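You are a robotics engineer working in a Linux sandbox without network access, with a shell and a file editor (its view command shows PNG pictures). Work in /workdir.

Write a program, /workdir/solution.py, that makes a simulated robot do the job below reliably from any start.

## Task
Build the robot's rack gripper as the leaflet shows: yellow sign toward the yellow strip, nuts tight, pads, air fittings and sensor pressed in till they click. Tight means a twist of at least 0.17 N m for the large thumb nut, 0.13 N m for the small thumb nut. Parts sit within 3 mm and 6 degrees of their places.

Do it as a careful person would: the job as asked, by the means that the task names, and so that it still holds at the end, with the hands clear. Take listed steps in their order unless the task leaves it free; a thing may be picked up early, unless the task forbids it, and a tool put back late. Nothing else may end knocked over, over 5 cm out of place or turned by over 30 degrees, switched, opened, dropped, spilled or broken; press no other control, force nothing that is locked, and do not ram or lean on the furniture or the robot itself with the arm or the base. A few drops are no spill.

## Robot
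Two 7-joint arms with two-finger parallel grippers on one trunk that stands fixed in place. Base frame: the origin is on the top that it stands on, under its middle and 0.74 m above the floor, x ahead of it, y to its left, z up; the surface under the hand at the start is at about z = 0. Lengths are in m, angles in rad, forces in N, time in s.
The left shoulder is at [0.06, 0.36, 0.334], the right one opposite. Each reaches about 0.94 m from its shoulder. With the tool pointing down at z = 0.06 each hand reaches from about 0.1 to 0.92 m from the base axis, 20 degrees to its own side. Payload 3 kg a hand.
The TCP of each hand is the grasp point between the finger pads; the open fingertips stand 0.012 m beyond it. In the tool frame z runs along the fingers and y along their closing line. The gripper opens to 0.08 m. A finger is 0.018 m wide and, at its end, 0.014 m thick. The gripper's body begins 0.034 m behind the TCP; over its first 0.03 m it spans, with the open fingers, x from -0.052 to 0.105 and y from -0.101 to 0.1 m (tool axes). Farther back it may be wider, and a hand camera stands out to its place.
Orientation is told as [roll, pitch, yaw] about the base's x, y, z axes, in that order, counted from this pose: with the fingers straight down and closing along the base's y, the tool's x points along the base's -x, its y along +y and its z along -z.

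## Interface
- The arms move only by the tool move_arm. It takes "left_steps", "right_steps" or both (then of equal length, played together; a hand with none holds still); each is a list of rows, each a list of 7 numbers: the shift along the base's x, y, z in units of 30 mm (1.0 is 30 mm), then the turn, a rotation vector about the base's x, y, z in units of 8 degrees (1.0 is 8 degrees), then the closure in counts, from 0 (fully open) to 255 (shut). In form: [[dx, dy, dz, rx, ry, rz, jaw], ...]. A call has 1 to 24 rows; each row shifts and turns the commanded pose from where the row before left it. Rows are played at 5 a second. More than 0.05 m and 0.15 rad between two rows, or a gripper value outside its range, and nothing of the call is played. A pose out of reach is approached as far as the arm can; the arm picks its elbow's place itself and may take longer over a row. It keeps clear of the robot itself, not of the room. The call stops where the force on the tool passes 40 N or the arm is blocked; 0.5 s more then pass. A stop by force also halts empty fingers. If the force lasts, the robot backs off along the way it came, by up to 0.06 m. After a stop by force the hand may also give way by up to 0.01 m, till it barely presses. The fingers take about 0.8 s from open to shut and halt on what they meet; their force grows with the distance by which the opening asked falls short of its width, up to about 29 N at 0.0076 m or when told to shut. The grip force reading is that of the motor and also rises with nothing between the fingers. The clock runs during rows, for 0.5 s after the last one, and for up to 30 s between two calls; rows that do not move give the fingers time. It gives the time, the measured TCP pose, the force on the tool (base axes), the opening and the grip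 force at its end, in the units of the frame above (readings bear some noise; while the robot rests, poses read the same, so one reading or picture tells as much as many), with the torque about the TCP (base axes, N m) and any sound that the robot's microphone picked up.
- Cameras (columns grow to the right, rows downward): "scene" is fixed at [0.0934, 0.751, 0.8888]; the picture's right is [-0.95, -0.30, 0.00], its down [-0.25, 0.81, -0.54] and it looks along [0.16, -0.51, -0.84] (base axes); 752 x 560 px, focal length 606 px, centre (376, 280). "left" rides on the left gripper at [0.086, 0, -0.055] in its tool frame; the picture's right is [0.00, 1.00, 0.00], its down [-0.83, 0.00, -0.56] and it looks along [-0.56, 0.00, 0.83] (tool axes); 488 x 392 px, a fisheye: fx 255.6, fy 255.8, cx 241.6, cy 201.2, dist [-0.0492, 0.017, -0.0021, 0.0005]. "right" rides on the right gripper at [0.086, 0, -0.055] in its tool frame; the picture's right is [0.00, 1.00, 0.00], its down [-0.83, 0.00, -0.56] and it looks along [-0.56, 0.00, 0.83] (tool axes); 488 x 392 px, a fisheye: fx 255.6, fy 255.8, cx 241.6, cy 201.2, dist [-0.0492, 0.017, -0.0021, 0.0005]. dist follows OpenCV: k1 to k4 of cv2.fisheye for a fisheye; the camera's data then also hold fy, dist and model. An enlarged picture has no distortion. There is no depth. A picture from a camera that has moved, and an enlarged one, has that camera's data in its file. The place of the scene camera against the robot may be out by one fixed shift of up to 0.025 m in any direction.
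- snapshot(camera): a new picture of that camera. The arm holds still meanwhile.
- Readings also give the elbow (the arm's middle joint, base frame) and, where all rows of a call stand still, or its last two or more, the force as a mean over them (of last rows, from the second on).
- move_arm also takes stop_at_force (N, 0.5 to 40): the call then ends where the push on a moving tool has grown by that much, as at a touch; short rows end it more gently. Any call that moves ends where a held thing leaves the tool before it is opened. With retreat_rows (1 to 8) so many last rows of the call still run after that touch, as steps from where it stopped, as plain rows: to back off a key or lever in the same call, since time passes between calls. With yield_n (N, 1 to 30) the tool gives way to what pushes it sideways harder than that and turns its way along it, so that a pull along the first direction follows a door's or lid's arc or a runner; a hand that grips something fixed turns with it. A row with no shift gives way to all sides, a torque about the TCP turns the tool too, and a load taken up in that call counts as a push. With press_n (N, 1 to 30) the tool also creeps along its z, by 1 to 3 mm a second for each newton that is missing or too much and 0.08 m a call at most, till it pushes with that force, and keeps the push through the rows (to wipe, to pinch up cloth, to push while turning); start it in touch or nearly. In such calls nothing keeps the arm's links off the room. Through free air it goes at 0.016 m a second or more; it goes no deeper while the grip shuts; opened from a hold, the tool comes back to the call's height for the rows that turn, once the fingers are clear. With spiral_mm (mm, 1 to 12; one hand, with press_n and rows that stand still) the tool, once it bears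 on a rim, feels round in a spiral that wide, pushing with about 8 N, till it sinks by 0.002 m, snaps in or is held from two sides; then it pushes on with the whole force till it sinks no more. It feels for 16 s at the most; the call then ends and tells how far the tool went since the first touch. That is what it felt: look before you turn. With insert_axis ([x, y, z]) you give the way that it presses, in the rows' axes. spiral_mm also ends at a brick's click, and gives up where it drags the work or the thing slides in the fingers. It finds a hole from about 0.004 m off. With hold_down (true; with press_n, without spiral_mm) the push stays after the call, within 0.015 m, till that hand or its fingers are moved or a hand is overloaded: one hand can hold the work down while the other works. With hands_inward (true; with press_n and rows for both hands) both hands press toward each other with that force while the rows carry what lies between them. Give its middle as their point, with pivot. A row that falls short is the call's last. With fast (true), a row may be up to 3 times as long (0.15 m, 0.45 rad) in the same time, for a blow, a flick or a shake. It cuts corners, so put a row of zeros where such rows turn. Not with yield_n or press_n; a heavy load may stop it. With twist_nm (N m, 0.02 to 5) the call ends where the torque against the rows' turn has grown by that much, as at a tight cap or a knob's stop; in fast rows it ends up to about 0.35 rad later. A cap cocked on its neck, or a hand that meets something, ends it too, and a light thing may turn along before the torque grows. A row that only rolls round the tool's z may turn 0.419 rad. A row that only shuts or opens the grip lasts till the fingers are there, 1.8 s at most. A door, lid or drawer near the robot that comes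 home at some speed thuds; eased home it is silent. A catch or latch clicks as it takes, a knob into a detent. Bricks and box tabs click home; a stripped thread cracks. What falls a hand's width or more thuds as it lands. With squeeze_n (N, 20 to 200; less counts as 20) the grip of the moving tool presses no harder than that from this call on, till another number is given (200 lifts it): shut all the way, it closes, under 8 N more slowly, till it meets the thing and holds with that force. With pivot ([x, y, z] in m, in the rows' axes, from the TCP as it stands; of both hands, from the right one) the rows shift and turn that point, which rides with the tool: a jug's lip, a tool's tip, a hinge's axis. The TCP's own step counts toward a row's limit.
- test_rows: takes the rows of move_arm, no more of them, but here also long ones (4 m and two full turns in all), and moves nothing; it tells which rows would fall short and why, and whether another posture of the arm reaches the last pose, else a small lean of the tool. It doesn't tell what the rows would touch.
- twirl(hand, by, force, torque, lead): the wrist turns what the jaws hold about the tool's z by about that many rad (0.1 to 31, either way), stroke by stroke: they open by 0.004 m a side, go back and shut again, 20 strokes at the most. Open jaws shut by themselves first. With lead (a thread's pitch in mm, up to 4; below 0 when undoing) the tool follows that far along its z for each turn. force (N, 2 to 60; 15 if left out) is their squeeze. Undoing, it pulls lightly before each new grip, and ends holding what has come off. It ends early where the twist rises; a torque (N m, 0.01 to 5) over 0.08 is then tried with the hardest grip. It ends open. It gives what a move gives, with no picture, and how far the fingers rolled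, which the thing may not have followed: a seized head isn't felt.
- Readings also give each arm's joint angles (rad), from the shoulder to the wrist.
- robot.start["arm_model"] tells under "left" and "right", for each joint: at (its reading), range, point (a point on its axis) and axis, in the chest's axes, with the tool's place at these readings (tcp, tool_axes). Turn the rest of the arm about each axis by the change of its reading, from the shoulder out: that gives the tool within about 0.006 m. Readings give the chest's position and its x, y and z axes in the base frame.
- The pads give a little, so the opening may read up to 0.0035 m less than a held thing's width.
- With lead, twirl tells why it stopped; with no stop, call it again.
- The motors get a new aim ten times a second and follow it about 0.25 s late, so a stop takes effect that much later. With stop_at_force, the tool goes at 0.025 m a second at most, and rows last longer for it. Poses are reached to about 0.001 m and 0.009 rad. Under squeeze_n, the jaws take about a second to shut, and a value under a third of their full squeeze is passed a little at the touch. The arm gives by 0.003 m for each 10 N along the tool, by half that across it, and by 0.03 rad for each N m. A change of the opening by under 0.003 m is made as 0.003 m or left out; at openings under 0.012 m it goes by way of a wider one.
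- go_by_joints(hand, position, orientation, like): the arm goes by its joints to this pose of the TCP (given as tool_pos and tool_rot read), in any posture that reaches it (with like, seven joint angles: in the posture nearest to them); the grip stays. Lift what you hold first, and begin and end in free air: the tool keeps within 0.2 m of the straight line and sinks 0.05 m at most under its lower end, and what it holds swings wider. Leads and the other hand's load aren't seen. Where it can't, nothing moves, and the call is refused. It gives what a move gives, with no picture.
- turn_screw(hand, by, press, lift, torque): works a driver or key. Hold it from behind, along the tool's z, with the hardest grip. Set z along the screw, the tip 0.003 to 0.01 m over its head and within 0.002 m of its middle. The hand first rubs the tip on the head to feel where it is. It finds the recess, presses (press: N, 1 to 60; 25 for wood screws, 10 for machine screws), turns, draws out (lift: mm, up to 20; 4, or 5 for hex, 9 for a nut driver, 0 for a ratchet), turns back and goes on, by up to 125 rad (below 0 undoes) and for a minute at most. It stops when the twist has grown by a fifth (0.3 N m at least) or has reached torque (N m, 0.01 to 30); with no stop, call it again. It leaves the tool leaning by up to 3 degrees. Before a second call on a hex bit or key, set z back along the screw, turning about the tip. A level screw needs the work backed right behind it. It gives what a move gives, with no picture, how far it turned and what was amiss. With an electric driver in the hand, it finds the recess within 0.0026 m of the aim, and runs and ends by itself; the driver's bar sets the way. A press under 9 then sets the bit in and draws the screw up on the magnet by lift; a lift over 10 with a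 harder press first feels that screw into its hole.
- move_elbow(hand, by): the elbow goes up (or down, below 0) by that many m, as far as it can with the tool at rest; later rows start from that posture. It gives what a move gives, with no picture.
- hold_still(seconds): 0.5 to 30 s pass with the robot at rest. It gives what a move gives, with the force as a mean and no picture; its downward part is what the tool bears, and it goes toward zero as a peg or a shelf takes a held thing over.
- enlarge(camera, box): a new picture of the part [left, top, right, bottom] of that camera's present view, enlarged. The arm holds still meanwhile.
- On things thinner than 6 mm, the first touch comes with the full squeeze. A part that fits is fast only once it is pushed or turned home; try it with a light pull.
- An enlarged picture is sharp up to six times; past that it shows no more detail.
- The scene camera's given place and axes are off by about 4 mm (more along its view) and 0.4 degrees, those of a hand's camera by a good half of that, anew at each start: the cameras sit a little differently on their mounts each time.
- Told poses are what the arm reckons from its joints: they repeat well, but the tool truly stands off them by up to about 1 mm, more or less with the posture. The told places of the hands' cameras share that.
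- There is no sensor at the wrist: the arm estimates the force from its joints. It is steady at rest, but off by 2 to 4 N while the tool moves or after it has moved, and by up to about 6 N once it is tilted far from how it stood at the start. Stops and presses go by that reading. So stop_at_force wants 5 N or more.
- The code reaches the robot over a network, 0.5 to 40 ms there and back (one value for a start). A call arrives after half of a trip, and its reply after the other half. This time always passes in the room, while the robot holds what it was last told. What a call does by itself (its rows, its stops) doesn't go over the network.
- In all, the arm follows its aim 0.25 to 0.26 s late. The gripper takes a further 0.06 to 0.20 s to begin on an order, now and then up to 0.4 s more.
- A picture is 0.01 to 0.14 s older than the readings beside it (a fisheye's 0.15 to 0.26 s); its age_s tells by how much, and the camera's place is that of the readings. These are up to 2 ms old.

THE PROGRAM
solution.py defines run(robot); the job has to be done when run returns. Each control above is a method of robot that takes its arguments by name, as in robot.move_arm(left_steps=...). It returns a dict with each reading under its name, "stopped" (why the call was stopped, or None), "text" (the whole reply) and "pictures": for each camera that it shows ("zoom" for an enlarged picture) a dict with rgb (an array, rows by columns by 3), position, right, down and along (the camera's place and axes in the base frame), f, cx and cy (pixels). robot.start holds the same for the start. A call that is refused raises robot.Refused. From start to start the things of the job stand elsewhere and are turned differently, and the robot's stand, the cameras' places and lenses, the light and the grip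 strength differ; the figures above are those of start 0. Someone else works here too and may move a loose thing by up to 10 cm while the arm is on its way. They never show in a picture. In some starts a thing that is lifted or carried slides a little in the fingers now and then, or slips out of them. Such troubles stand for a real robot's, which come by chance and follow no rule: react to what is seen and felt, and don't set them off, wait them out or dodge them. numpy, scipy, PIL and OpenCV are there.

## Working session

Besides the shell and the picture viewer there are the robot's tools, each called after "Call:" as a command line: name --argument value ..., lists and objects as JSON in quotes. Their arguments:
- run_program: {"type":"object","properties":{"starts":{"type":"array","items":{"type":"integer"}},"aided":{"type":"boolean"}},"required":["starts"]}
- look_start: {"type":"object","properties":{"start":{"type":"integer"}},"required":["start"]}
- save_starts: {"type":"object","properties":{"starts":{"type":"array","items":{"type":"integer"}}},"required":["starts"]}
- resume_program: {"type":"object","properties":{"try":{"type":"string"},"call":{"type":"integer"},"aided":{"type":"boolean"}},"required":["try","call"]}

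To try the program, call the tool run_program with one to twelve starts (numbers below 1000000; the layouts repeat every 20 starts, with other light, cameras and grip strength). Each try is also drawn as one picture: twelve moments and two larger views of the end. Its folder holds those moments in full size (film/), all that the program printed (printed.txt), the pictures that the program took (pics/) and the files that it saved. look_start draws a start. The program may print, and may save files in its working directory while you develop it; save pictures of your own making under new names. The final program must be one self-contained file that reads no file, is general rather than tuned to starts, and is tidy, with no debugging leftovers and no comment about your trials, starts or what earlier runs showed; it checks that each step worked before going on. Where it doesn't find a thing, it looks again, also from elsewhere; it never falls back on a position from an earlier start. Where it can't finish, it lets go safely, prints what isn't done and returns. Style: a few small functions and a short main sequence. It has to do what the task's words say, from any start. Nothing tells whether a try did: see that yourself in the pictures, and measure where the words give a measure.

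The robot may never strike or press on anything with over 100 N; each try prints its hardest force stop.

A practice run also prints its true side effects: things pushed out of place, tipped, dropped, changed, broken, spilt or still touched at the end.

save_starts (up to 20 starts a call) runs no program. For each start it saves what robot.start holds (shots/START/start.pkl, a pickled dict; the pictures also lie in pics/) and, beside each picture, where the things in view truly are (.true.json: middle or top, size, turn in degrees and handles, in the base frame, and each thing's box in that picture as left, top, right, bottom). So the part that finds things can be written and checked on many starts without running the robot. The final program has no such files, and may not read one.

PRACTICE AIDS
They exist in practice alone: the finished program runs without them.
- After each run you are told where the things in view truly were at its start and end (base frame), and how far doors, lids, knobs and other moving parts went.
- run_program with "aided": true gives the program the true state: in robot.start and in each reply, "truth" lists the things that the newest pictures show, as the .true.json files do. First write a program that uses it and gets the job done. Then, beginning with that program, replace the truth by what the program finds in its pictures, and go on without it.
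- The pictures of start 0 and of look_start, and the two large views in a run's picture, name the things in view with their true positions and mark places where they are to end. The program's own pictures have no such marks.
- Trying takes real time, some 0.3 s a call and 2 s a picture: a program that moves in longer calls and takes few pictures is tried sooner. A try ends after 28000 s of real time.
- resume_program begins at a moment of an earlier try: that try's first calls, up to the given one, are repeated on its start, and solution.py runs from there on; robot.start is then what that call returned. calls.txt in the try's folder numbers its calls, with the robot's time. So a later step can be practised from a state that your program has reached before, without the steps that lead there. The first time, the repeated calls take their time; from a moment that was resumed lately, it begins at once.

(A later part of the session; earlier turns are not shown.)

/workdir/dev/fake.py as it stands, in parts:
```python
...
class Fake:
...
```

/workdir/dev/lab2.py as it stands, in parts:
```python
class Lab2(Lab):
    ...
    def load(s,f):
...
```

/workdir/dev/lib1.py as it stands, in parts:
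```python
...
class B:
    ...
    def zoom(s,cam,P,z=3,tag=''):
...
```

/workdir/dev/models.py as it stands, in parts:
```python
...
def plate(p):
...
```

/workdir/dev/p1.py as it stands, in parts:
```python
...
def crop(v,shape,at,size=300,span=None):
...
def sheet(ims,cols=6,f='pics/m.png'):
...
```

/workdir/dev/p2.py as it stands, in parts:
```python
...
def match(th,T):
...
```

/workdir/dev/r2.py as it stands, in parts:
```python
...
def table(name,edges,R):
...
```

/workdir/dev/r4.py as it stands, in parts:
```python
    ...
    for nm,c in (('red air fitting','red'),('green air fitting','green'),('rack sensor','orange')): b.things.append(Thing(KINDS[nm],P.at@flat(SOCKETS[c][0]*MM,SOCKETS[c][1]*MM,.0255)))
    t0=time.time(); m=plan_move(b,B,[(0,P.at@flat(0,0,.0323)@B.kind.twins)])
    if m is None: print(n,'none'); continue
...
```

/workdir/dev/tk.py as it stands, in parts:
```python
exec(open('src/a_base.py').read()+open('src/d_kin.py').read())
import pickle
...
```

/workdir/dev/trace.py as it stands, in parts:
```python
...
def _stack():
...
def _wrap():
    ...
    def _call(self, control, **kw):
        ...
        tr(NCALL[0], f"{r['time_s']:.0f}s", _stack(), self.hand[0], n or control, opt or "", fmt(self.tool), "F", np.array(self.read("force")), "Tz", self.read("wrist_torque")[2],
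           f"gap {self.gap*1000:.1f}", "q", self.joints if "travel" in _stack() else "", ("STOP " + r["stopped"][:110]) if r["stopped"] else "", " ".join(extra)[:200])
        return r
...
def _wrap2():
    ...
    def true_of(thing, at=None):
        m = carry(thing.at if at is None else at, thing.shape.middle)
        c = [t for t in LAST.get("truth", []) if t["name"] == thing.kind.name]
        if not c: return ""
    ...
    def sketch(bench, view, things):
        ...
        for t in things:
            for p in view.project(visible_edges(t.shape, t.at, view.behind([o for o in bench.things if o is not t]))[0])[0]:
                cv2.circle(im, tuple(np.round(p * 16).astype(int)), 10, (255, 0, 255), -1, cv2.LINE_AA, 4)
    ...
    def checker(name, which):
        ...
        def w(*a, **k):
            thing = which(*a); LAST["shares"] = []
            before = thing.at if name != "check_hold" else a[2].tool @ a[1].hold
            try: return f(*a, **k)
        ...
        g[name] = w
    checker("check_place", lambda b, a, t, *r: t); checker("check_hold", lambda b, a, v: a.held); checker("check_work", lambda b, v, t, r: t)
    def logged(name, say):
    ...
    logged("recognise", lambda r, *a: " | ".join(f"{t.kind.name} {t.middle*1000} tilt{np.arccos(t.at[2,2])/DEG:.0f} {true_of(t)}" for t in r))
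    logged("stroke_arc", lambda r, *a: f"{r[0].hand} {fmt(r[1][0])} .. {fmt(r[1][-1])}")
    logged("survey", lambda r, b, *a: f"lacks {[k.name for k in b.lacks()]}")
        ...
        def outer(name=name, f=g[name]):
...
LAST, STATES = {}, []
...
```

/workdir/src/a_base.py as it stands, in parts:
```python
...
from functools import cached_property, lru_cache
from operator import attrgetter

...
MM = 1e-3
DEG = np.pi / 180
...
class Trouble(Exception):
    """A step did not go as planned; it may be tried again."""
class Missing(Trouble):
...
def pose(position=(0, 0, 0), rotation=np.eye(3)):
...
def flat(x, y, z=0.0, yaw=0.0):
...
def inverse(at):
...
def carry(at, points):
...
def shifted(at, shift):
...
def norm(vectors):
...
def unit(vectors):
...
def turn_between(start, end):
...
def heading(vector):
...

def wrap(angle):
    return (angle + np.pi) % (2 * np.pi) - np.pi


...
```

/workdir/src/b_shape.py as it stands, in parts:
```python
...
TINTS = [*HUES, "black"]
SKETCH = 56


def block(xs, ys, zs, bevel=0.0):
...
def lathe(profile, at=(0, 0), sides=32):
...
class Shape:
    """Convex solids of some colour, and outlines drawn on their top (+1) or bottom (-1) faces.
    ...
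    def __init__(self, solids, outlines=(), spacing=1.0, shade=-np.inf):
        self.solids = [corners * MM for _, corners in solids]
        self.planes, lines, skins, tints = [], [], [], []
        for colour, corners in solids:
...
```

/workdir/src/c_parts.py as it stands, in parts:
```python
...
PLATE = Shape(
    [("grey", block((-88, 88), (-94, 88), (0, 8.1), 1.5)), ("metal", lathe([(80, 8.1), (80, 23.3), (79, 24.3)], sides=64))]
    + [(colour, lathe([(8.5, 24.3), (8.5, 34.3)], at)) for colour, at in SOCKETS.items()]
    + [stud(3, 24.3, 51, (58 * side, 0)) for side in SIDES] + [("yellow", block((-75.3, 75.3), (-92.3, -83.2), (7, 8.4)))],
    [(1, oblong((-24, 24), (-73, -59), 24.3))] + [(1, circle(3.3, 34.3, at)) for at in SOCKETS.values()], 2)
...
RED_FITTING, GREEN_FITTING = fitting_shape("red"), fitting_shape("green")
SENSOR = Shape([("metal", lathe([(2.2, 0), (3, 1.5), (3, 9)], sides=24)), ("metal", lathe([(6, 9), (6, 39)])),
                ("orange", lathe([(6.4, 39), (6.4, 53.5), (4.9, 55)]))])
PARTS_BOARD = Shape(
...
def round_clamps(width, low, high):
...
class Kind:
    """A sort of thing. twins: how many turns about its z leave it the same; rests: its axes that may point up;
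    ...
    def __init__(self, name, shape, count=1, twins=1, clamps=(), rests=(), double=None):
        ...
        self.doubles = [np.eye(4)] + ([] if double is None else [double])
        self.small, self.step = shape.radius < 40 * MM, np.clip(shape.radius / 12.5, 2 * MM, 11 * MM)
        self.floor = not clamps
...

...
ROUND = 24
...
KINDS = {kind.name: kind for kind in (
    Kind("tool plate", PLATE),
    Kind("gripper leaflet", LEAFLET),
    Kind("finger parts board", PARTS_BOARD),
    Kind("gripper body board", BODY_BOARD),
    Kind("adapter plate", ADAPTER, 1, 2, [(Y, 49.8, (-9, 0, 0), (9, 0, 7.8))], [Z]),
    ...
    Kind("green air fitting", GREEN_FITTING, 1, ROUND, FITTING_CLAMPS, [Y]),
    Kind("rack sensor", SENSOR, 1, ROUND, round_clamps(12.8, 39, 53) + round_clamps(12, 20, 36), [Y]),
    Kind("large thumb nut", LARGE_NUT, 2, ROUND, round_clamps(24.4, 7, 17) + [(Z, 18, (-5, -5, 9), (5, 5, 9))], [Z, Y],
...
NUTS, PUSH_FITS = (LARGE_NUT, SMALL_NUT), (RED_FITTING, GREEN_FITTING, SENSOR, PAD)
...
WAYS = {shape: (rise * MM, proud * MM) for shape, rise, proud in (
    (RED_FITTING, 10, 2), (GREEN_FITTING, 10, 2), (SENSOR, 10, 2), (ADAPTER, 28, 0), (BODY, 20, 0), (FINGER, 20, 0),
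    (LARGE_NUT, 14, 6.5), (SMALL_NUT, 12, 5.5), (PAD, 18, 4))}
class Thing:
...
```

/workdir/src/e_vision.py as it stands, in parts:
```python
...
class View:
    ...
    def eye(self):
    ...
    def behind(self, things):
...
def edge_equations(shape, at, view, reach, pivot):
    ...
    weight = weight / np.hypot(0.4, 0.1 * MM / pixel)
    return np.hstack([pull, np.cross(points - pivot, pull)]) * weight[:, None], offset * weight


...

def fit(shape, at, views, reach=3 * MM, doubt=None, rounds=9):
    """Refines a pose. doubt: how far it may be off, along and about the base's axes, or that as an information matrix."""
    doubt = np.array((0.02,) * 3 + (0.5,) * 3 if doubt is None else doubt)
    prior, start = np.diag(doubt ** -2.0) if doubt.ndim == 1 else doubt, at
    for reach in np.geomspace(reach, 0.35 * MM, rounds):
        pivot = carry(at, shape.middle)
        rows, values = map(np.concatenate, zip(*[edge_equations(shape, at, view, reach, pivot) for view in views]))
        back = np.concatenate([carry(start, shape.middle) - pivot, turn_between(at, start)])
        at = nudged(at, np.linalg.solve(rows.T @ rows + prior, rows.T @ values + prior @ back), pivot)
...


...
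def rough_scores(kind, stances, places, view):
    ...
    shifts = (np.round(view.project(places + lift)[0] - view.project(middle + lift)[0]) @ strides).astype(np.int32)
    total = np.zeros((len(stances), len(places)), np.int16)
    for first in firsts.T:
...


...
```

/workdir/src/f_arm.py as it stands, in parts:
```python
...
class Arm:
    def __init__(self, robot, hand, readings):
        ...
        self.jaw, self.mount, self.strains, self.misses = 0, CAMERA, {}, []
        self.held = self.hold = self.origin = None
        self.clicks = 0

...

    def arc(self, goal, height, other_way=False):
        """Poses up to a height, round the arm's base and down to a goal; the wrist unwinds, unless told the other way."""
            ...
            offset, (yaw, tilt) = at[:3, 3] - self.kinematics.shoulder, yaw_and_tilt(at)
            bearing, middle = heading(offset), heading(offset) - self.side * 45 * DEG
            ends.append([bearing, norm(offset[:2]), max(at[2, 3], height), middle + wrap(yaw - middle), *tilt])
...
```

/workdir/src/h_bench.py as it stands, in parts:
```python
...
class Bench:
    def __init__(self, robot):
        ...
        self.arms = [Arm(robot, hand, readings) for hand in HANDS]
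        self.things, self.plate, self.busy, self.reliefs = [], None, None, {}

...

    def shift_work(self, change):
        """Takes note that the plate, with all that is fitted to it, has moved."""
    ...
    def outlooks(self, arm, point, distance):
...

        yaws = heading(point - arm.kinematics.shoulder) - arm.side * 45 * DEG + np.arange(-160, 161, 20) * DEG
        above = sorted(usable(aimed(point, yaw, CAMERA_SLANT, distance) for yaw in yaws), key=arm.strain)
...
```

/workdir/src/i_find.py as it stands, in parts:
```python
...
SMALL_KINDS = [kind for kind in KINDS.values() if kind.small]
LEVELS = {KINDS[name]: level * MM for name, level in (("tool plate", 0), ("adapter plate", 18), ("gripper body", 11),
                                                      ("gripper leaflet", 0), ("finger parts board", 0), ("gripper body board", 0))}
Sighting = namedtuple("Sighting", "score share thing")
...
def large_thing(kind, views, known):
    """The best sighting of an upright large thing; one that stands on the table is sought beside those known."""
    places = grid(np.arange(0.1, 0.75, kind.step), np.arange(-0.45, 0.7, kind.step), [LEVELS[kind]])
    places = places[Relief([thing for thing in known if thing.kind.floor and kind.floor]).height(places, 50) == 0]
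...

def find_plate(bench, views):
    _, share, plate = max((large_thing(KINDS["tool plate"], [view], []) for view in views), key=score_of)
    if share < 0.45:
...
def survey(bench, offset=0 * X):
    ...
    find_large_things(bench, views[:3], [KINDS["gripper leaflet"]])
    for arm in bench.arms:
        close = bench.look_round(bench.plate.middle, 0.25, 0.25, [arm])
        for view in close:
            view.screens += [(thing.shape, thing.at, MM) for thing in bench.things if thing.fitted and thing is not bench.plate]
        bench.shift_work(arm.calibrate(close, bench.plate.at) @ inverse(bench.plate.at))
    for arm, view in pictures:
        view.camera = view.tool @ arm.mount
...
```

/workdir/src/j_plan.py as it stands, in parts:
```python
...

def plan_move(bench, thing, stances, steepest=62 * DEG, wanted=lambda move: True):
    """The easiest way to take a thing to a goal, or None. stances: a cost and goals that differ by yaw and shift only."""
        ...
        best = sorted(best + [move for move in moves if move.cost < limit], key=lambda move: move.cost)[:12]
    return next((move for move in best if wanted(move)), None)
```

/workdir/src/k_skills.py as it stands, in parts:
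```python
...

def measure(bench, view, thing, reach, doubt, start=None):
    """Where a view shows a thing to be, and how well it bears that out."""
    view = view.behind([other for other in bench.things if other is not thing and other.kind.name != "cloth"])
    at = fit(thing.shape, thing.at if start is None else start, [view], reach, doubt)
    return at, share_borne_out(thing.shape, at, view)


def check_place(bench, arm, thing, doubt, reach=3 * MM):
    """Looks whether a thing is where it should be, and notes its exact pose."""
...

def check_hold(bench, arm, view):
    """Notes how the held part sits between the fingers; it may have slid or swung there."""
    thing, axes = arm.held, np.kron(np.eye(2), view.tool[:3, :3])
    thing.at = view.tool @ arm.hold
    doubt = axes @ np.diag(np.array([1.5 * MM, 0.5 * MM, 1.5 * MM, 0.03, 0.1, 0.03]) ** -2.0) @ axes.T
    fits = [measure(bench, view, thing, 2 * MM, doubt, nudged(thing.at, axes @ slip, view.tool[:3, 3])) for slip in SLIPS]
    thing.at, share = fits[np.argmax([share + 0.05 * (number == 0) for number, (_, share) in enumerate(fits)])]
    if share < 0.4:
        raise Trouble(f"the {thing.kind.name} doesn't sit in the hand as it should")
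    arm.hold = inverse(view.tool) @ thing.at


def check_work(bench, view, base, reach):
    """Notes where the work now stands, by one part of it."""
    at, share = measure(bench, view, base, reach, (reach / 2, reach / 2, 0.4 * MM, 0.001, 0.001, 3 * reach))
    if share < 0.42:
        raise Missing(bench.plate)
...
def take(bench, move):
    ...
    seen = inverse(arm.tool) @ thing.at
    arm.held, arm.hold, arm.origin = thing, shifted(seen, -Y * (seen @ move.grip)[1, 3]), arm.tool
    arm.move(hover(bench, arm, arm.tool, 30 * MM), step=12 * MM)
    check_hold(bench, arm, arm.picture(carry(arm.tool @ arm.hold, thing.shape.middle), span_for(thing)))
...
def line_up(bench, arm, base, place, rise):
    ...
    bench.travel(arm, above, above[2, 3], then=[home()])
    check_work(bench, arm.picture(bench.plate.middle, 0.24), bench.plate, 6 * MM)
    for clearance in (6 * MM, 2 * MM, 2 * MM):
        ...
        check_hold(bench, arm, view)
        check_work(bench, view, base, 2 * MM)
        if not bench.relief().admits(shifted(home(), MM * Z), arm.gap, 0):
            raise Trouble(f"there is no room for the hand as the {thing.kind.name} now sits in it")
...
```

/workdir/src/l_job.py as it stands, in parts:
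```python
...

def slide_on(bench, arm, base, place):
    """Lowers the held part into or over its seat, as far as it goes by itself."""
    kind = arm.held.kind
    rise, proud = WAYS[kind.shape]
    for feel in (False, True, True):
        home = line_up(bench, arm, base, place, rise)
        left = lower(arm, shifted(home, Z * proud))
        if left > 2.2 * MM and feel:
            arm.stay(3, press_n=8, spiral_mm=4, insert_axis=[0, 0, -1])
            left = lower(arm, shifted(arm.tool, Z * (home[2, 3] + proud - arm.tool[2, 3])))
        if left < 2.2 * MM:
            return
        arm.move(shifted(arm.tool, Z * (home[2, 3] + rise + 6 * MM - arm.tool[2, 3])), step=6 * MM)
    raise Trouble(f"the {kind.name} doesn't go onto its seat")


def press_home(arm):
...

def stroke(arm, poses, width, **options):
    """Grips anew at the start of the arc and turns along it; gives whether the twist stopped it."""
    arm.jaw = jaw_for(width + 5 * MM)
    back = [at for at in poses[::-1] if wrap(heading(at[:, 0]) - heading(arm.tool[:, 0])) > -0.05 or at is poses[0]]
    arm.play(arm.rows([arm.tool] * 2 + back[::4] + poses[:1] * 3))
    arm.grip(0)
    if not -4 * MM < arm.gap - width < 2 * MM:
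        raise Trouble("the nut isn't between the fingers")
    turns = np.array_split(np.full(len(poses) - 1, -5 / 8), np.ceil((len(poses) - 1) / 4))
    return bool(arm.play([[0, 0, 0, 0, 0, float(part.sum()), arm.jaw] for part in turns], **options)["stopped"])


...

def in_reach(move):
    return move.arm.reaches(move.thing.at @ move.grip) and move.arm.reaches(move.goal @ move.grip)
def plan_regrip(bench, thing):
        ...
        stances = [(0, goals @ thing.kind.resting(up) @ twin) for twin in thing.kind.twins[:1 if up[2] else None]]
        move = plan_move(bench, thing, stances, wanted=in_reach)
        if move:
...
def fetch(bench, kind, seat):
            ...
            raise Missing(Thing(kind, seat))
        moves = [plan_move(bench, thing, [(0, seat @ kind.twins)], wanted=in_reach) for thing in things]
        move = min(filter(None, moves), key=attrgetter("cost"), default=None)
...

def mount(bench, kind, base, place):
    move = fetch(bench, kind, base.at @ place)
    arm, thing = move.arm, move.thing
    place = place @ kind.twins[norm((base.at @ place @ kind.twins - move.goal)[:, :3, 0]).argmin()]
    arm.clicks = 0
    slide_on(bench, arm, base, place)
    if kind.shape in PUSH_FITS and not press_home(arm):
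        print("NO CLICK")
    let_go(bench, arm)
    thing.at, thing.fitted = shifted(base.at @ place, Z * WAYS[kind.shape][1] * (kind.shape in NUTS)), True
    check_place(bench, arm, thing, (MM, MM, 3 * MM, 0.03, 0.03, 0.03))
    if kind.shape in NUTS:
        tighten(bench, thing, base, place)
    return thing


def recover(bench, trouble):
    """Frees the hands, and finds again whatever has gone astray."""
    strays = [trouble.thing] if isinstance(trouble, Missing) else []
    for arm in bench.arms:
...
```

```bash
cd /workdir; export OPENBLAS_NUM_THREADS=1; cat > dev/runlib.py <<'EOF'
_n=__name__; __name__='x'; exec(open('/workdir/dev/p1.py').read()); __name__=_n
import re
class Run:
    def __init__(s,name):
        s.d='/workdir/runs/'+name; s.S=pickle.load(open(s.d+'/states.pkl','rb')); s.files=sorted(glob.glob(s.d+'/pics/*zoom.png'),key=lambda f:int(os.path.basename(f).split('_')[0]))
        s.pics=[]; gap={'l':.08,'r':.08}; hand='r'
        for l in open(s.d+'/trace.txt'):
            m=re.match(r'\d+ \d+s \S+ ([lr]) .* gap ([-\d.]+)',l)
            if m: hand=m[1]; gap[hand]=float(m[2])/1000
            if l.rstrip().endswith('PIC'): s.pics.append((hand,gap[hand],int(l.split()[0])))
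    def state(s,call): return ([x for x in s.S if x['call']<=call] or s.S[:1])[-1]
    def view(s,k):
        f=s.files[k-1]; p=json.load(open(f[:-4]+'.json')); p['rgb']=cv2.imread(f)[:,:,::-1].copy(); h,g,c=s.pics[k-1]
        return View(p,s.state(c)['mounts'][h=='r'],g)
    def bench(s,i,n):
        b=Bench(Fake(n)); st=s.S[i]
        for name,at,f in st['things']:
            t=Thing(KINDS[name],at); t.fitted=f; b.things.append(t)
            if name=='tool plate': b.plate=t
        for a,m in zip(b.arms,st['mounts']): a.mount=m
        b.busy=b.arms[st['busy']=='right']; return b
EOF
cat > dev/s1.py <<'EOF'
exec(open('/workdir/dev/runlib.py').read())
R=Run('022_start0'); print(len(R.files),len(R.pics))
from scipy.optimize import minimize
def mk(p): return Shape([("metal", lathe([(2.2, 0), (3, 1.5), (3, 9)], sides=24)), ("metal", lathe([(p[0], 9), (p[0], p[2])])),("orange", lathe([(p[1], p[2]), (p[1], p[3]-p[4]), (p[1]-p[4]*.3,p[3]-p[4]*.3),(p[1]-p[4], p[3])]))])
b=R.bench(2,0); s=[t for t in b.things if t.kind.name=='rack sensor'][0]; P=b.plate.at
items=[(62,s.at),(70,P@flat(.046,-.047,.0255)),(76,P@flat(.046,-.047,.0255)),(85,P@flat(.046,-.047,.0255))]
V={k:R.view(k) for k,_ in items}
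for p in ([6,6.4,39,55,1.5],[6,6.5,39,55,1.5],[6.1,6.6,39,55,1.5],[6,6.5,39,55,1],[6,6.5,39,56,1.5],[6,6.5,39,56,1],[6,6.5,40,56,1],[6,6.5,40,55,1],[6,6.6,39,55,.8]):
    S=mk(p); out=[]
    for k,at in items[:2]:
        f=fit(S,at,[V[k]],2*MM,(.01,)*3+(.003,)*3); r,v=edge_equations(S,f,V[k],.5*MM,f[:3,3]); out+=[((f-at)[:3,3]*1000).round(1).tolist(),round(share_borne_out(S,f,V[k]),3),round(float(v@v),1)]
    print(p,*out)
sheet([crop(V[k],SENSOR,fit(SENSOR,at,[V[k]],2*MM,(.0003,)*3+(.003,)*3),600) for k,at in items[:2]],2)
EOF
python3 dev/s1.py
```

```text
180 180
[6, 6.4, 39, 55, 1.5] [-0.2, 0.6, 1.5] 0.819 2.0 [-0.8, 0.9, 0.9] 0.915 2.4
[6, 6.5, 39, 55, 1.5] [-0.1, 0.1, 0.7] 0.825 1.1 [-0.4, 0.6, 0.2] 0.925 1.4
[6.1, 6.6, 39, 55, 1.5] [0.2, -0.7, -0.4] 0.83 0.9 [0.1, 0.2, -0.7] 0.931 1.5
[6, 6.5, 39, 55, 1] [0.0, -0.3, -0.1] 0.82 2.3 [-0.1, 0.3, -0.6] 0.924 1.9
[6, 6.5, 39, 56, 1.5] [0.1, -0.5, -1.0] 0.789 3.1 [0.3, 0.0, -1.7] 0.907 4.2
[6, 6.5, 39, 56, 1] [0.1, -0.4, -1.1] 0.753 2.3 [0.6, -0.3, -2.7] 0.888 4.6
[6, 6.5, 40, 56, 1] [0.1, -0.4, -1.1] 0.808 2.5 [-0.0, 0.3, -1.7] 0.886 2.6
[6, 6.5, 40, 55, 1] [-0.3, 0.8, 1.1] 0.809 1.8 [-0.2, 0.4, -0.5] 0.891 2.4
[6, 6.6, 39, 55, 0.8] [0.3, -1.0, -1.2] 0.819 3.2 [0.3, -0.0, -1.6] 0.916 3.6
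```

View /workdir/pics/m.png

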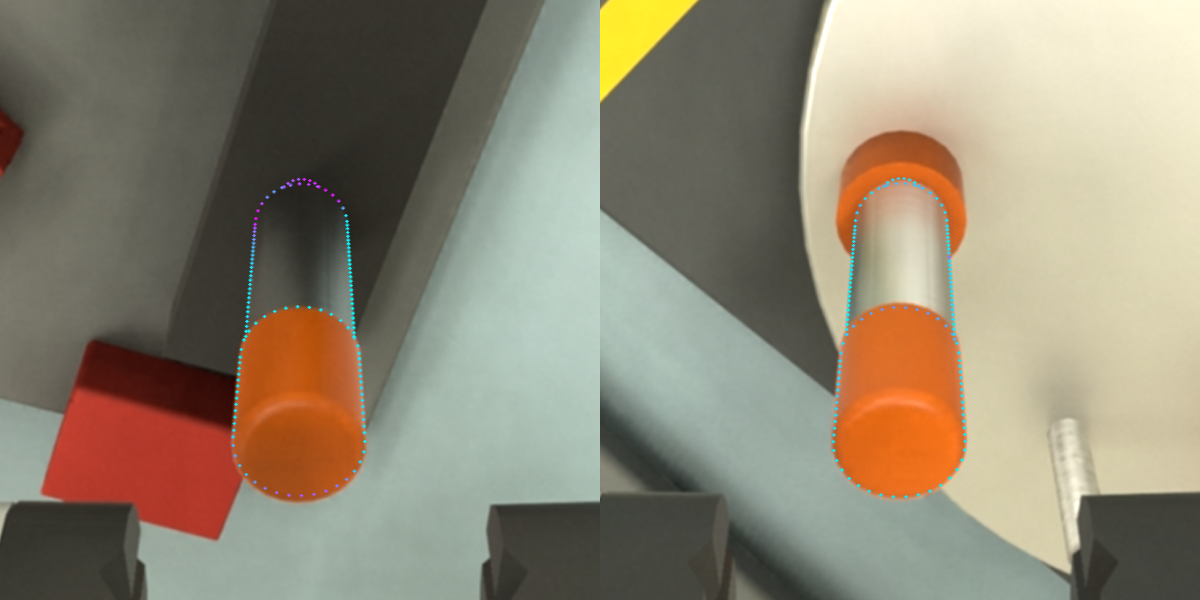

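```bash
cd /workdir; cat > dev/ed.py <<'EOF'
def sub(p,a,b,n=1):
    p='/workdir/'+p; s=open(p).read(); assert a in s,(p,a); open(p,'w').write(s.replace(a,b,n))
def redef(p,name,text):
    """replace a top-level def/class (or method, when indented text) by name"""
    import re
    p='/workdir/'+p; s=open(p).read(); ind=re.match(r' *',text.lstrip('\n')).group() if text.strip() else ''
    m=re.search(rf'^{ind}(def|class) {name}\b.*?(?=^\n*(?:{"|".join(" "*k for k in range(0,len(ind)+1,4))})\S|\Z)',s,re.S|re.M); assert m,(p,name)
    open(p,'w').write(s[:m.start()]+(text.strip('\n')+'\n' if text.strip() else '')+(s[m.end():] if text.strip() else s[m.end():].lstrip('\n')))
EOF
python3 - <<'EOF'
exec(open('/workdir/dev/ed.py').read())
sub('src/c_parts.py','''lathe([(6, 9), (6, 39)])),
                ("orange", lathe([(6.4, 39), (6.4, 53.5), (4.9, 55)]))])''','''lathe([(6.05, 9), (6.05, 39)])),
                ("orange", lathe([(6.55, 39), (6.55, 53.5), (6.1, 54.55), (5, 55)]))])''')
sub('src/c_parts.py','round_clamps(12.8, 39, 53)','round_clamps(13, 39, 53)')
sub('src/b_shape.py','''        self.solids = [corners * MM for _, corners in solids]
''','''        self.solids, self.recipe = [corners * MM for _, corners in solids], (solids, outlines)
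''')
sub('src/e_vision.py','''    return np.hstack([pull, np.cross(points - pivot, pull)]) * weight[:, None], offset * weight
''','''    table = np.column_stack([pull, np.cross(points - pivot, pull), offset]) * weight[:, None]
    if shape.radius < SMALL:  # its size in the picture tells little of its distance
        growth = 0.015 * table[:, :3] @ (pivot - view.eye)
        table -= (1 - 1 / np.hypot(1, norm(growth))) * np.outer(unit(growth), unit(growth) @ table)
    return table[:, :6], table[:, 6]
''')
sub('src/b_shape.py','SKETCH = 56\n','SKETCH = 56\nSMALL = 40 * MM\n')
sub('src/c_parts.py','shape.radius < 40 * MM,','shape.radius < SMALL,')
sub('src/a_base.py','''def wrap(''','''def levelled(at, z):
    """The upright pose at this height that has the same place and heading."""
    return flat(at[0, 3], at[1, 3], z, heading(at[:, 0]))


def wrap(''')
redef('src/h_bench.py','shift_work','''
    def add_to_work(self, thing):
        """Takes note of a fitted part. The work is the plate with all such parts, as one thing."""
        thing.fitted, solids, outlines = True, [], []
        for part in (part for part in self.things if part.fitted):
            at = inverse(self.plate.at) @ part.at
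            for total, items in zip((solids, outlines), part.shape.recipe):
                total += [(mark, carry(at, corners * MM) / MM) for mark, corners in items]
        self.work = Thing(Kind("work", Shape(solids, outlines, 2)), self.plate.at)

    def place_work(self, at):
        change = levelled(at, 0) @ inverse(self.plate.at)
        for thing in [self.work] + [thing for thing in self.things if thing.fitted]:
            thing.at = levelled(change @ thing.at, thing.at[2, 3])

    def reaches(self, arm, *goals):
        self.use(arm)
        return all(map(arm.reaches, goals))
''')
sub('src/h_bench.py','''self.things, self.plate, self.busy, self.reliefs = [], None, None, {}''','''self.plate, self.busy, self.reliefs = Thing(KINDS["tool plate"], np.eye(4)), None, {}
        self.things = [self.plate]
        self.add_to_work(self.plate)''')
redef('src/i_find.py','find_plate','''
def find_work(bench, views):
    _, share, work = max((large_thing(bench.work.kind, [view], []) for view in views), key=score_of)
    if share < 0.45:
        raise Trouble("the tool plate isn't in sight")
    bench.place_work(work.at)
''')
sub('src/i_find.py','[LEVELS[kind]])','[LEVELS.get(kind, 0)])')
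sub('src/i_find.py','''    find_plate(bench, views)
''','''    find_work(bench, views)
''')
sub('src/i_find.py','''    for arm in bench.arms:
        close = bench.look_round(bench.plate.middle, 0.25, 0.25, [arm])
        for view in close:
            view.screens += [(thing.shape, thing.at, MM) for thing in bench.things if thing.fitted and thing is not bench.plate]
        bench.shift_work(arm.calibrate(close, bench.plate.at) @ inverse(bench.plate.at))
''','''    for arm in [arm for arm in bench.arms if arm.mount is CAMERA]:
        bench.place_work(arm.calibrate(bench.look_round(bench.plate.middle, 0.25, 0.25, [arm]), bench.plate.at))
''')
sub('src/i_find.py','(("tool plate", 0), ("adapter plate", 18), ("gripper body", 11),\n                                                      ("gripper leaflet", 0), ("finger parts board", 0), ("gripper body board", 0))}',
 '(("adapter plate", 18), ("gripper body", 11), ("gripper leaflet", 0),\n                                                      ("finger parts board", 0), ("gripper body board", 0))}')
redef('src/k_skills.py','measure','''
def measure(bench, view, thing, reach, doubt, start=None):
    """Where a view shows a thing to be, and how well it bears that out."""
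    view = view.behind([other for other in bench.things if other is not thing and other.kind.name in KINDS
                        and not (other.fitted and thing is bench.work)])
    at = fit(thing.shape, thing.at, [view], reach, doubt, start=start)
    return at, share_borne_out(thing.shape, at, view)
''')
sub('src/e_vision.py','doubt=None, rounds=9):','doubt=None, rounds=9, start=None):')
sub('src/e_vision.py','''    prior, start = np.diag(doubt ** -2.0) if doubt.ndim == 1 else doubt, at
''','''    prior = np.diag(doubt ** -2.0) if doubt.ndim == 1 else doubt
    expected, at = at, at if start is None else start
''')
sub('src/e_vision.py','carry(start, shape.middle) - pivot, turn_between(at, start)])','carry(expected, shape.middle) - pivot, turn_between(at, expected)])')
redef('src/k_skills.py','check_hold','''
def check_hold(bench, arm, view):
    """Notes how the held part sits between the fingers; since it was first seen there it may have slid or swung."""
    thing, axes = arm.held, np.kron(np.eye(2), view.tool[:3, :3])
    first = arm.first_hold is None
    latest, thing.at = view.tool @ arm.hold, view.tool @ (arm.hold if first else arm.first_hold)
    spread = axes @ np.diag([MM if first else 0.4 * MM, 0.5 * MM, 0.8 * MM, 0.03, 0.1, 0.03]) ** 2 @ axes.T
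    spread[2, 2] += (0 if first else 1.5 * MM) ** 2
    fits = [measure(bench, view, thing, 2 * MM, np.linalg.inv(spread), nudged(latest, axes @ slip, view.tool[:3, 3]))
            for slip in SLIPS]
    thing.at, share = fits[np.argmax([share + 0.05 * (number == 0) for number, (_, share) in enumerate(fits)])]
    if share < 0.45:
        raise Trouble(f"the {thing.kind.name} doesn't sit in the hand as it should")
    arm.hold = inverse(view.tool) @ thing.at
    arm.first_hold = arm.hold if first else arm.first_hold
''')
redef('src/k_skills.py','check_work','''
def check_work(bench, view, reach):
    """Notes where the work now stands."""
    at, share = measure(bench, view, bench.work, reach, (reach / 2, reach / 2, 0.5 * MM, 0.001, 0.001, 3 * reach))
    if share < 0.5:
        raise Missing(bench.plate)
    bench.place_work(at)
''')
sub('src/k_skills.py','''    arm.held, arm.hold, arm.origin = thing, shifted(seen, -Y * (seen @ move.grip)[1, 3]), arm.tool
''','''    arm.held, arm.origin = thing, arm.tool
    arm.hold, arm.first_hold = shifted(seen, -Y * (seen @ move.grip)[1, 3]), None
''')
sub('src/f_arm.py','self.held = self.hold = self.origin = None','self.held = self.hold = self.first_hold = self.origin = None')
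sub('src/k_skills.py','0.24), bench.plate, 6 * MM)','0.24), 6 * MM)')
sub('src/k_skills.py','''        check_work(bench, view, base, 2 * MM)
''','''        check_work(bench, view, 2 * MM)
        if base is not bench.plate:
            base.at = levelled(measure(bench, view, base, MM, (0.5 * MM,) * 3 + (0.001, 0.001, 0.01))[0], base.at[2, 3])
''')
redef('src/l_job.py','slide_on','''
def slide_on(bench, arm, base, place):
    """Lowers the held part into or over its seat, as far as it goes by itself."""
    kind = arm.held.kind
    rise, proud = WAYS[kind.shape]
    for _ in range(3):
        home = line_up(bench, arm, base, place, rise)
        left = lower(arm, shifted(home, Z * proud))
        if left > 2.2 * MM:
            arm.stay(3, press_n=8, spiral_mm=4, insert_axis=[0, 0, -1])
            left = lower(arm, shifted(arm.tool, Z * (home[2, 3] + proud - arm.tool[2, 3])))
        if left < 2.2 * MM:
            return
        arm.move(shifted(arm.tool, Z * (home[2, 3] + rise + 6 * MM - arm.tool[2, 3])), step=6 * MM)
    raise Trouble(f"the {kind.name} doesn't go onto its seat")
''')
redef('src/l_job.py','stroke_arc','''
def stroke_arc(bench, nut, top, width):
    """The arm, and its poses over the widest clockwise stroke round a nut for which there is room."""
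    relief, options = bench.relief(nut), []
    for arm, lift in product(bench.arms, (1, 2.5, 4)):
        yaws = arm.middle_yaw(nut.middle) + np.arange(140, -141, -5) * DEG
        poses = [pose((*nut.at[:2, 3], top + lift * MM), lean(yaw)) for yaw in yaws]
        costs = np.array([arm.strain(at) if relief.admits(at, width + 5 * MM) else np.inf for at in poses])
        costs += lift / 20 + 0.2 * (arm is not bench.busy)
        options += [(costs[first:last].max() + 12 / (last - first), arm, poses[first:last])
                    for last in range(len(yaws) + 1) for first in range(max(0, last - 31), last - 6)]
    for cost, arm, poses in sorted(options, key=lambda option: option[0])[:40]:
        if cost < np.inf and bench.reaches(arm, poses[0], poses[-1]):
            return arm, poses
    raise Trouble(f"there is no room to turn the {nut.kind.name}")
''')
sub('src/a_base.py','from operator','from itertools import product\nfrom operator')
sub('src/f_arm.py','''    def arc(self''','''    def middle_yaw(self, point):
        """The tool's yaw over a point at which the wrist is halfway between its ends."""
        return heading(point - self.kinematics.shoulder) - self.side * 45 * DEG

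    def roll(self, angle):
        """Rows that turn the tool about the upright."""
        count = int(np.ceil(abs(angle) / 0.35))
        return [[0, 0, 0, 0, 0, float(angle / count / (8 * DEG)), self.jaw]] * count

    def arc(self''')
sub('src/f_arm.py','bearing, middle = heading(offset), heading(offset) - self.side * 45 * DEG','bearing, middle = heading(offset), self.middle_yaw(at[:3, 3])')
sub('src/h_bench.py','yaws = heading(point - arm.kinematics.shoulder) - arm.side * 45 * DEG + np','yaws = arm.middle_yaw(point) + np')
redef('src/l_job.py','stroke','''
def stroke(arm, poses, width, **options):
    """Grips anew at the start of the arc and turns along it; gives whether the twist stopped it."""
    start, end = (heading(at[:, 0]) for at in (poses[0], poses[-1]))
    arm.jaw = jaw_for(width + 5 * MM)
    arm.play([[0] * 6 + [arm.jaw]] * 2 + arm.roll(wrap(start - heading(arm.tool[:, 0]))) + [[0] * 6 + [arm.jaw]])
    arm.grip(0)
    if not -4 * MM < arm.gap - width < 2 * MM:
        raise Trouble("the nut isn't between the fingers")
    return bool(arm.play(arm.roll(wrap(end - start)), **options)["stopped"])
''')
redef('src/l_job.py','tighten','''
def tighten(bench, nut, seat):
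    width = 2 * nut.shape.corners[:, 0].max()
    arm, poses = stroke_arc(bench, nut, seat[2, 3] + nut.shape.corners[:, 2].max(), width)
    arm.grip(width + 5 * MM)
    bench.travel(arm, hover(bench, arm, poses[0], 20 * MM), then=poses[::3])
    check_place(bench, arm, nut, (MM, MM, 4 * MM, 0.03, 0.03, 0.01))
    poses = [pose((*nut.at[:2, 3], at[2, 3]), at[:3, :3]) for at in poses]
    arm.move(poses[0], step=4 * MM, stop_at_force=12)
    for number in range(70):
        if stroke(arm, poses, width, twist_nm=0.3):
            break
        if number % 6 == 5:
            check_place(bench, arm, nut, (0.3 * MM, 0.3 * MM, 4 * MM, 0.003, 0.003, 0.01))
    arm.stay(3)
    for _ in range(6):
        arm.play(arm.roll(-0.03) + [[0] * 6 + [arm.jaw]] * 3)
    arm.grip(width + 5 * MM)
    arm.stay(3)
    arm.move(hover(bench, arm, arm.tool, 20 * MM), step=12 * MM)
    check_place(bench, arm, nut, (MM, MM, 4 * MM, 0.03, 0.03, 0.01))
    nut.at = seat
''')
redef('src/l_job.py','in_reach','''
def in_reach(bench, move):
    return bench.reaches(move.arm, move.thing.at @ move.grip, move.goal @ move.grip)
''')
sub('src/l_job.py','stances, wanted=in_reach)','stances)')
sub('src/l_job.py','kind.twins)], wanted=in_reach)','kind.twins)])')
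redef('src/l_job.py','in_reach','')
sub('src/j_plan.py',', steepest=62 * DEG, wanted=lambda move: True):',', steepest=62 * DEG):')
sub('src/j_plan.py','if wanted(move)), None)','if bench.reaches(move.arm, thing.at @ move.grip, move.goal @ move.grip)), None)')
redef('src/l_job.py','mount','''
def mount(bench, kind, base, place):
    move = fetch(bench, kind, base.at @ place)
    arm, thing = move.arm, move.thing
    place = place @ kind.twins[norm((base.at @ place @ kind.twins - move.goal)[:, :3, 0]).argmin()]
    arm.clicks = 0
    slide_on(bench, arm, base, place)
    if kind.shape in PUSH_FITS and not press_home(arm):
        print("NO CLICK")
    let_go(bench, arm)
    seat = base.at @ place
    thing.at = shifted(seat, Z * WAYS[kind.shape][1] * (kind.shape in NUTS))
    check_place(bench, arm, thing, (MM, MM, 3 * MM if kind.small else 0.5 * MM, 0.01, 0.01, 0.03))
    if kind.shape in NUTS:
        tighten(bench, thing, seat)
    thing.at = seat if len(kind.twins) == ROUND else levelled(thing.at, seat[2, 3])
    bench.add_to_work(thing)
    return thing
''')
sub('dev/trace.py','checker("check_work", lambda b, v, t, r: t)','checker("check_work", lambda b, v, r: b.work)')
sub('dev/trace.py','''        c = [t for t in LAST.get("truth", []) if t["name"] == thing.kind.name]''','''        if thing.kind.name == "work": m = carry(thing.at, PLATE.middle)
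        c = [t for t in LAST.get("truth", []) if t["name"] == thing.kind.name.replace("work", "tool plate")]''')
sub('dev/trace.py','if o is not t]))','if o is not t and not (o.fitted and t is bench.work)]))')
sub('dev/trace.py','''("STOP " + r["stopped"][:110]) if r["stopped"] else "", " ".join(extra)[:200])''','''" ".join(extra)[:200], ("STOP " + r["stopped"].split(": ", 1)[-1][:70]) if r["stopped"] else "")''')
sub('dev/trace.py','''"q", self.joints if "travel" in _stack() else "",''','''f"q{self.joints}" if "travel" in _stack() else "",''')
sub('dev/runlib.py','''            if name=='tool plate': b.plate=t
''','''            if name=='tool plate': b.things.remove(b.plate); b.plate=t
        b.add_to_work(b.plate)
''')
EOF
dev/build.sh dev/trace.py; export OPENBLAS_NUM_THREADS=1; python3 - <<'EOF'
exec(open('/workdir/dev/runlib.py').read())
R=Run('022_start0'); t0=time.time(); b=R.bench(5,0); print(time.time()-t0,len(b.work.shape.edge),b.work.shape.radius,b.work.kind.step)
for k in (85,86,93,94):
    v=R.view(k); t0=time.time(); at,s=measure(b,v,b.work,.004,(.002,.002,.0005,.001,.001,.01)); print(k,(at-b.work.at)[:3,3]*1000,s,time.time()-t0)
V=[R.view(k) for k in range(97,105)]
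for k in (99,100,101,102,103,104):
  try:
    t0=time.time(); s=large_thing(b.work.kind,[R.view(k)],[]); print(k,s.score,s.share,(s.thing.at-b.work.at)[:3,3]*1000,time.time()-t0)
  except Exception as e: print(k,repr(e))
EOF
```

```text
1744 solution.py
0.2203514575958252 12329 0.13371002274239613 0.01069680181939169
85 [ 0.65 -0.26 -0.85] 0.7615136120649582 0.4904162883758545
86 [ 0.52 -0.3  -0.36] 0.8313623247199274 0.45586657524108887
93 [ 0.7   2.02 -0.71] 0.7915604420850522 0.46961259841918945
94 [ 1.16  2.08 -0.25] 0.8630770236150102 0.4677600860595703
99 -0.13842088766609364 0.0953993037483455 [ -64.27 -117.91   -0.78] 12.242631435394287
100 -0.074455626059672 0.18982877680397278 [ 169.98 -130.92   -0.78] 7.477612733840942
101 1.4715797659172265 0.8340075665497996 [ 1.27  1.59 -1.44] 3.74025559425354
102 1.5484767038598972 0.8381892491017828 [ 0.86  1.54 -1.26] 5.061429500579834
103 0.5137844070389629 0.7457717479412611 [ 1.1   0.71 -0.8 ] 3.7717297077178955
104 1.4318671648152483 0.8473676491924946 [ 1.31  1.42 -0.19] 3.756639242172241
```

Call:
run_program --starts '[0,1,2,3]' --aided true

```text
start 0: the program ran to its end; ended at 1652 s after 987 calls; force stops 0; side effects: none; picture: runs/023_start0/film.png
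truly, at the start (base frame, m): tool plate middle [0.38, 0.195, 0.026], turned -83.0 degrees; adapter plate middle [0.4, 0.431, 0.022], turned -107.0 degrees; gripper body middle [0.299, 0.533, 0.041], turned -117.0 degrees; gripper finger middle [0.386, 0.027, 0.035], turned 116.0 degrees; gripper finger middle [0.406, -0.03, 0.035], turned -159.0 degrees; large thumb nut middle [0.223, -0.042, 0.009], turned 169.0 degrees; small thumb nut middle [0.29, -0.175, 0.008], turned 178.0 degrees; finger pad middle [0.389, -0.106, 0.018], turned -30.0 degrees; large thumb nut middle [0.216, 0.004, 0.009], turned 10.0 degrees; small thumb nut middle [0.22, -0.176, 0.008], turned -134.0 degrees; finger pad middle [0.435, -0.144, 0.018], turned 179.0 degrees; green air fitting middle [0.421, -0.226, 0.007], turned 132.0 degrees; red air fitting middle [0.334, -0.112, 0.018], turned 168.0 degrees; rack sensor middle [0.444, -0.1, 0.043], turned -90.0 degrees; gripper leaflet middle [0.643, 0.116, 0.133], turned -91.0 degrees; finger parts board middle [0.352, -0.04, 0.012], turned -90.0 degrees
truly, at the end (base frame, m): tool plate middle [0.38, 0.194, 0.026], turned -83.0 degrees; adapter plate middle [0.384, 0.194, 0.028], turned 97.0 degrees; gripper body middle [0.384, 0.194, 0.061], turned -83.0 degrees; gripper finger middle [0.419, 0.198, 0.095], turned -83.0 degrees; gripper finger middle [0.35, 0.189, 0.095], turned 97.0 degrees; large thumb nut middle [0.39, 0.137, 0.052], turned 139.0 degrees; finger pad middle [0.33, 0.187, 0.113], turned -82.0 degrees; large thumb nut middle [0.376, 0.252, 0.047], turned -44.0 degrees; finger pad middle [0.439, 0.2, 0.113], turned -83.0 degrees; green air fitting middle [0.424, 0.246, 0.043], turned 43.0 degrees; red air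 fitting middle [0.435, 0.154, 0.043], turned -55.0 degrees; rack sensor middle [0.342, 0.143, 0.053], turned -28.0 degrees; gripper leaflet middle [0.643, 0.116, 0.133], turned -91.0 degrees; finger parts board middle [0.352, -0.04, 0.012], turned -90.0 degrees; gripper body board middle [0.333, 0.451, 0.009], turned -107.0 degrees
While fitting the small thumb nut: the small thumb nut slipped out of the hand.
The rack gripper is built.

start 1: the program ran to its end; ended at 1014 s after 654 calls; force stops 0; side effects: none; picture: runs/023_start1/film.png
truly, at the start (base frame, m): tool plate middle [0.367, 0.16, 0.026], turned -86.0 degrees; adapter plate middle [0.412, 0.407, 0.022], turned -88.0 degrees; gripper body middle [0.248, 0.41, 0.041], turned -171.0 degrees; gripper finger middle [0.36, 0.014, 0.035], turned 154.0 degrees; gripper finger middle [0.399, -0.085, 0.035], turned -14.0 degrees; large thumb nut middle [0.189, -0.007, 0.009], turned -84.0 degrees; small thumb nut middle [0.314, -0.131, 0.019], turned -115.0 degrees; finger pad middle [0.398, -0.171, 0.018], turned -146.0 degrees; large thumb nut middle [0.298, 0.034, 0.009], turned 159.0 degrees; small thumb nut middle [0.202, -0.179, 0.008], turned -140.0 degrees; finger pad middle [0.431, 0.017, 0.018], turned 112.0 degrees; green air fitting middle [0.526, -0.186, 0.007], turned -21.0 degrees; red air fitting middle [0.422, -0.216, 0.007], turned -106.0 degrees; rack sensor middle [0.444, -0.15, 0.043], turned -90.0 degrees; gripper leaflet middle [0.652, 0.151, 0.133], turned -89.0 degrees; gripper body board middle [0.342, 0.405, 0.009], turned -88.0 degrees
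truly, at the end (base frame, m): tool plate middle [0.367, 0.16, 0.026], turned -86.0 degrees; adapter plate middle [0.412, 0.407, 0.022], turned -88.0 degrees; gripper body middle [0.248, 0.41, 0.041], turned -171.0 degrees; gripper finger middle [0.36, 0.014, 0.035], turned 154.0 degrees; gripper finger middle [0.399, -0.085, 0.035], turned -14.0 degrees; large thumb nut middle [0.189, -0.007, 0.009], turned -84.0 degrees; small thumb nut middle [0.314, -0.131, 0.019], turned -115.0 degrees; finger pad middle [0.398, -0.171, 0.018], turned -146.0 degrees; large thumb nut middle [0.298, 0.034, 0.009], turned 159.0 degrees; small thumb nut middle [0.202, -0.179, 0.008], turned -140.0 degrees; finger pad middle [0.43, 0.015, 0.018], turned 113.0 degrees; green air fitting middle [0.526, -0.186, 0.007], turned -21.0 degrees; red air fitting middle [0.5, -0.321, 0.007], turned 126.0 degrees; rack sensor middle [0.444, -0.15, 0.043], turned -90.0 degrees; finger parts board middle [0.352, -0.09, 0.012], turned -90.0 degrees; teal scrub top middle [0.484, 0.729, 0.041], its own corners (two of the hem, then the upper outer ends) [[0.37, 0.736, 0.002], [0.501, 0.754, 0.001], [0.384, 0.628, 0.006], [0.413, 0.799, 0.001]], the middle of its top edge [0.617, 0.702, 0.003], 13% lying open
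While fitting the red air fitting: the red air fitting isn't where it should be.
NO CLICK
While fitting the red air fitting: the red air fitting isn't where it should be.
While fitting the red air fitting: no grip is found for the red air fitting.
While fitting the red air fitting: no grip is found for the red air fitting.
While fitting the red air fitting: no grip is found for the red air fitting.
While fitting the red air fitting: no grip is found for the red air fitting.
The rack gripper isn't finished: the red air fitting isn't fitted.

start 2: the program ran to its end; ended at 1826 s after 1187 calls; force stops 0; side effects: none; picture: runs/023_start2/film.png
truly, at the start (base frame, m): tool plate middle [0.307, 0.194, 0.026], turned -83.0 degrees; adapter plate middle [0.435, 0.474, 0.022], turned -77.0 degrees; gripper body middle [0.312, 0.503, 0.041], turned -159.0 degrees; gripper finger middle [0.397, -0.038, 0.035], turned -171.0 degrees; gripper finger middle [0.512, 0.036, 0.01], turned -148.0 degrees; large thumb nut middle [0.32, -0.051, 0.02], turned 167.0 degrees; small thumb nut middle [0.196, -0.066, 0.008], turned 66.0 degrees; finger pad middle [0.443, -0.16, 0.013], turned 33.0 degrees; large thumb nut middle [0.185, 0.047, 0.009], turned -75.0 degrees; small thumb nut middle [0.264, -0.196, 0.009], turned 43.0 degrees; finger pad middle [0.406, -0.098, 0.018], turned 32.0 degrees; green air fitting middle [0.363, 0.014, 0.018], turned -170.0 degrees; red air fitting middle [0.373, -0.206, 0.007], turned -89.0 degrees; rack sensor middle [0.444, -0.1, 0.043], turned -90.0 degrees; gripper leaflet middle [0.644, 0.239, 0.133], turned -89.0 degrees; finger parts board middle [0.352, -0.04, 0.012], turned -90.0 degrees
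truly, at the end (base frame, m): tool plate middle [0.307, 0.193, 0.026], turned -83.0 degrees; adapter plate middle [0.311, 0.193, 0.028], turned -83.0 degrees; gripper body middle [0.311, 0.193, 0.062], turned -83.0 degrees; gripper finger middle [0.277, 0.188, 0.096], turned 100.0 degrees; gripper finger middle [0.346, 0.197, 0.096], turned -83.0 degrees; finger pad middle [0.365, 0.199, 0.113], turned -82.0 degrees; finger pad middle [0.257, 0.185, 0.113], turned 98.0 degrees; green air fitting middle [0.351, 0.245, 0.043], turned -85.0 degrees; rack sensor middle [0.269, 0.142, 0.053], turned -106.0 degrees; gripper leaflet middle [0.644, 0.239, 0.133], turned -89.0 degrees; finger parts board middle [0.352, -0.04, 0.012], turned -90.0 degrees; gripper body board middle [0.367, 0.457, 0.009], turned -77.0 degrees
While fitting the adapter plate: there is no room for the hand as the adapter plate now sits in it.
While fitting the gripper body: the gripper body isn't where it should be.
While fitting the finger pad: the right arm finds no way to its goal.
The rack gripper is built.

start 3: the program ran to its end; ended at 434 s after 231 calls; force stops 6, the hardest at 63 N; side effects: none; picture: runs/023_start3/film.png
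truly, at the start (base frame, m): tool plate middle [0.322, 0.153, 0.026], turned -90.0 degrees; adapter plate middle [0.395, 0.385, 0.022], turned -93.0 degrees; gripper body middle [0.272, 0.484, 0.041], turned 139.0 degrees; gripper finger middle [0.287, 0.052, 0.022], turned -81.0 degrees; gripper finger middle [0.395, 0.013, 0.035], turned 89.0 degrees; large thumb nut middle [0.229, 0.006, 0.02], turned -31.0 degrees; small thumb nut middle [0.216, -0.183, 0.019], turned -176.0 degrees; finger pad middle [0.392, -0.214, 0.01], turned 16.0 degrees; finger pad middle [0.311, -0.049, 0.018], turned 18.0 degrees; green air fitting middle [0.294, -0.127, 0.018], turned 139.0 degrees; red air fitting middle [0.36, -0.062, 0.018], turned -64.0 degrees; rack sensor middle [0.404, -0.144, 0.043], turned -89.0 degrees; gripper leaflet middle [0.577, 0.117, 0.133], turned -94.0 degrees; finger parts board middle [0.311, -0.085, 0.012], turned -89.0 degrees
truly, at the end (base frame, m): tool plate middle [0.322, 0.153, 0.026], turned -90.0 degrees; adapter plate middle [0.395, 0.385, 0.022], turned -93.0 degrees; gripper body middle [0.272, 0.484, 0.041], turned 139.0 degrees; gripper finger middle [0.287, 0.052, 0.022], turned -81.0 degrees; gripper finger middle [0.395, 0.013, 0.035], turned 89.0 degrees; large thumb nut middle [0.229, 0.006, 0.02], turned -31.0 degrees; small thumb nut middle [0.216, -0.183, 0.019], turned -176.0 degrees; finger pad middle [0.392, -0.214, 0.01], turned 16.0 degrees; large thumb nut middle [0.14, 0.056, 0.009], turned 32.0 degrees; finger pad middle [0.311, -0.049, 0.018], turned 18.0 degrees; green air fitting middle [0.292, -0.129, 0.018], turned -138.0 degrees; red air fitting middle [0.5, -0.342, 0.007], turned -96.0 degrees; rack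 sensor middle [0.404, -0.144, 0.043], turned -89.0 degrees; gripper leaflet middle [0.577, 0.117, 0.133], turned -94.0 degrees
While fitting the red air fitting: the left arm was stopped on its way: stopped in row 19 (left hand): the force on the tool passed its limit at 51 N (the readings are from after the stop); the commanded pose is now the measured one.
While fitting the red air fitting: the left arm was stopped on its way: stopped in row 2 (left hand): the force on the tool passed its limit at 40 N (the readings are from after the stop); the commanded pose is now the measured one.
While fitting the red air fitting: the left arm was stopped on its way: stopped in row 2 (left hand): the force on the tool passed its limit at 44 N (the readings are from after the stop); the commanded pose is now the measured one.
While fitting the red air fitting: the left arm was stopped on its way: stopped in row 2 (left hand): the force on the tool passed its limit at 40 N (the readings are from after the stop); the commanded pose is now the measured one.
While fitting the red air fitting: the left arm was stopped on its way: stopped in row 3 (left hand): the force on the tool passed its limit at 63 N (the readings are from after the stop); the commanded pose is now the measured one.
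While fitting the red air fitting: the left arm was stopped on its way: stopped in row 2 (left hand): the force on the tool passed its limit at 40 N (the readings are from after the stop); the commanded pose is now the measured one.
The rack gripper isn't finished: the red air fitting isn't fitted.
```

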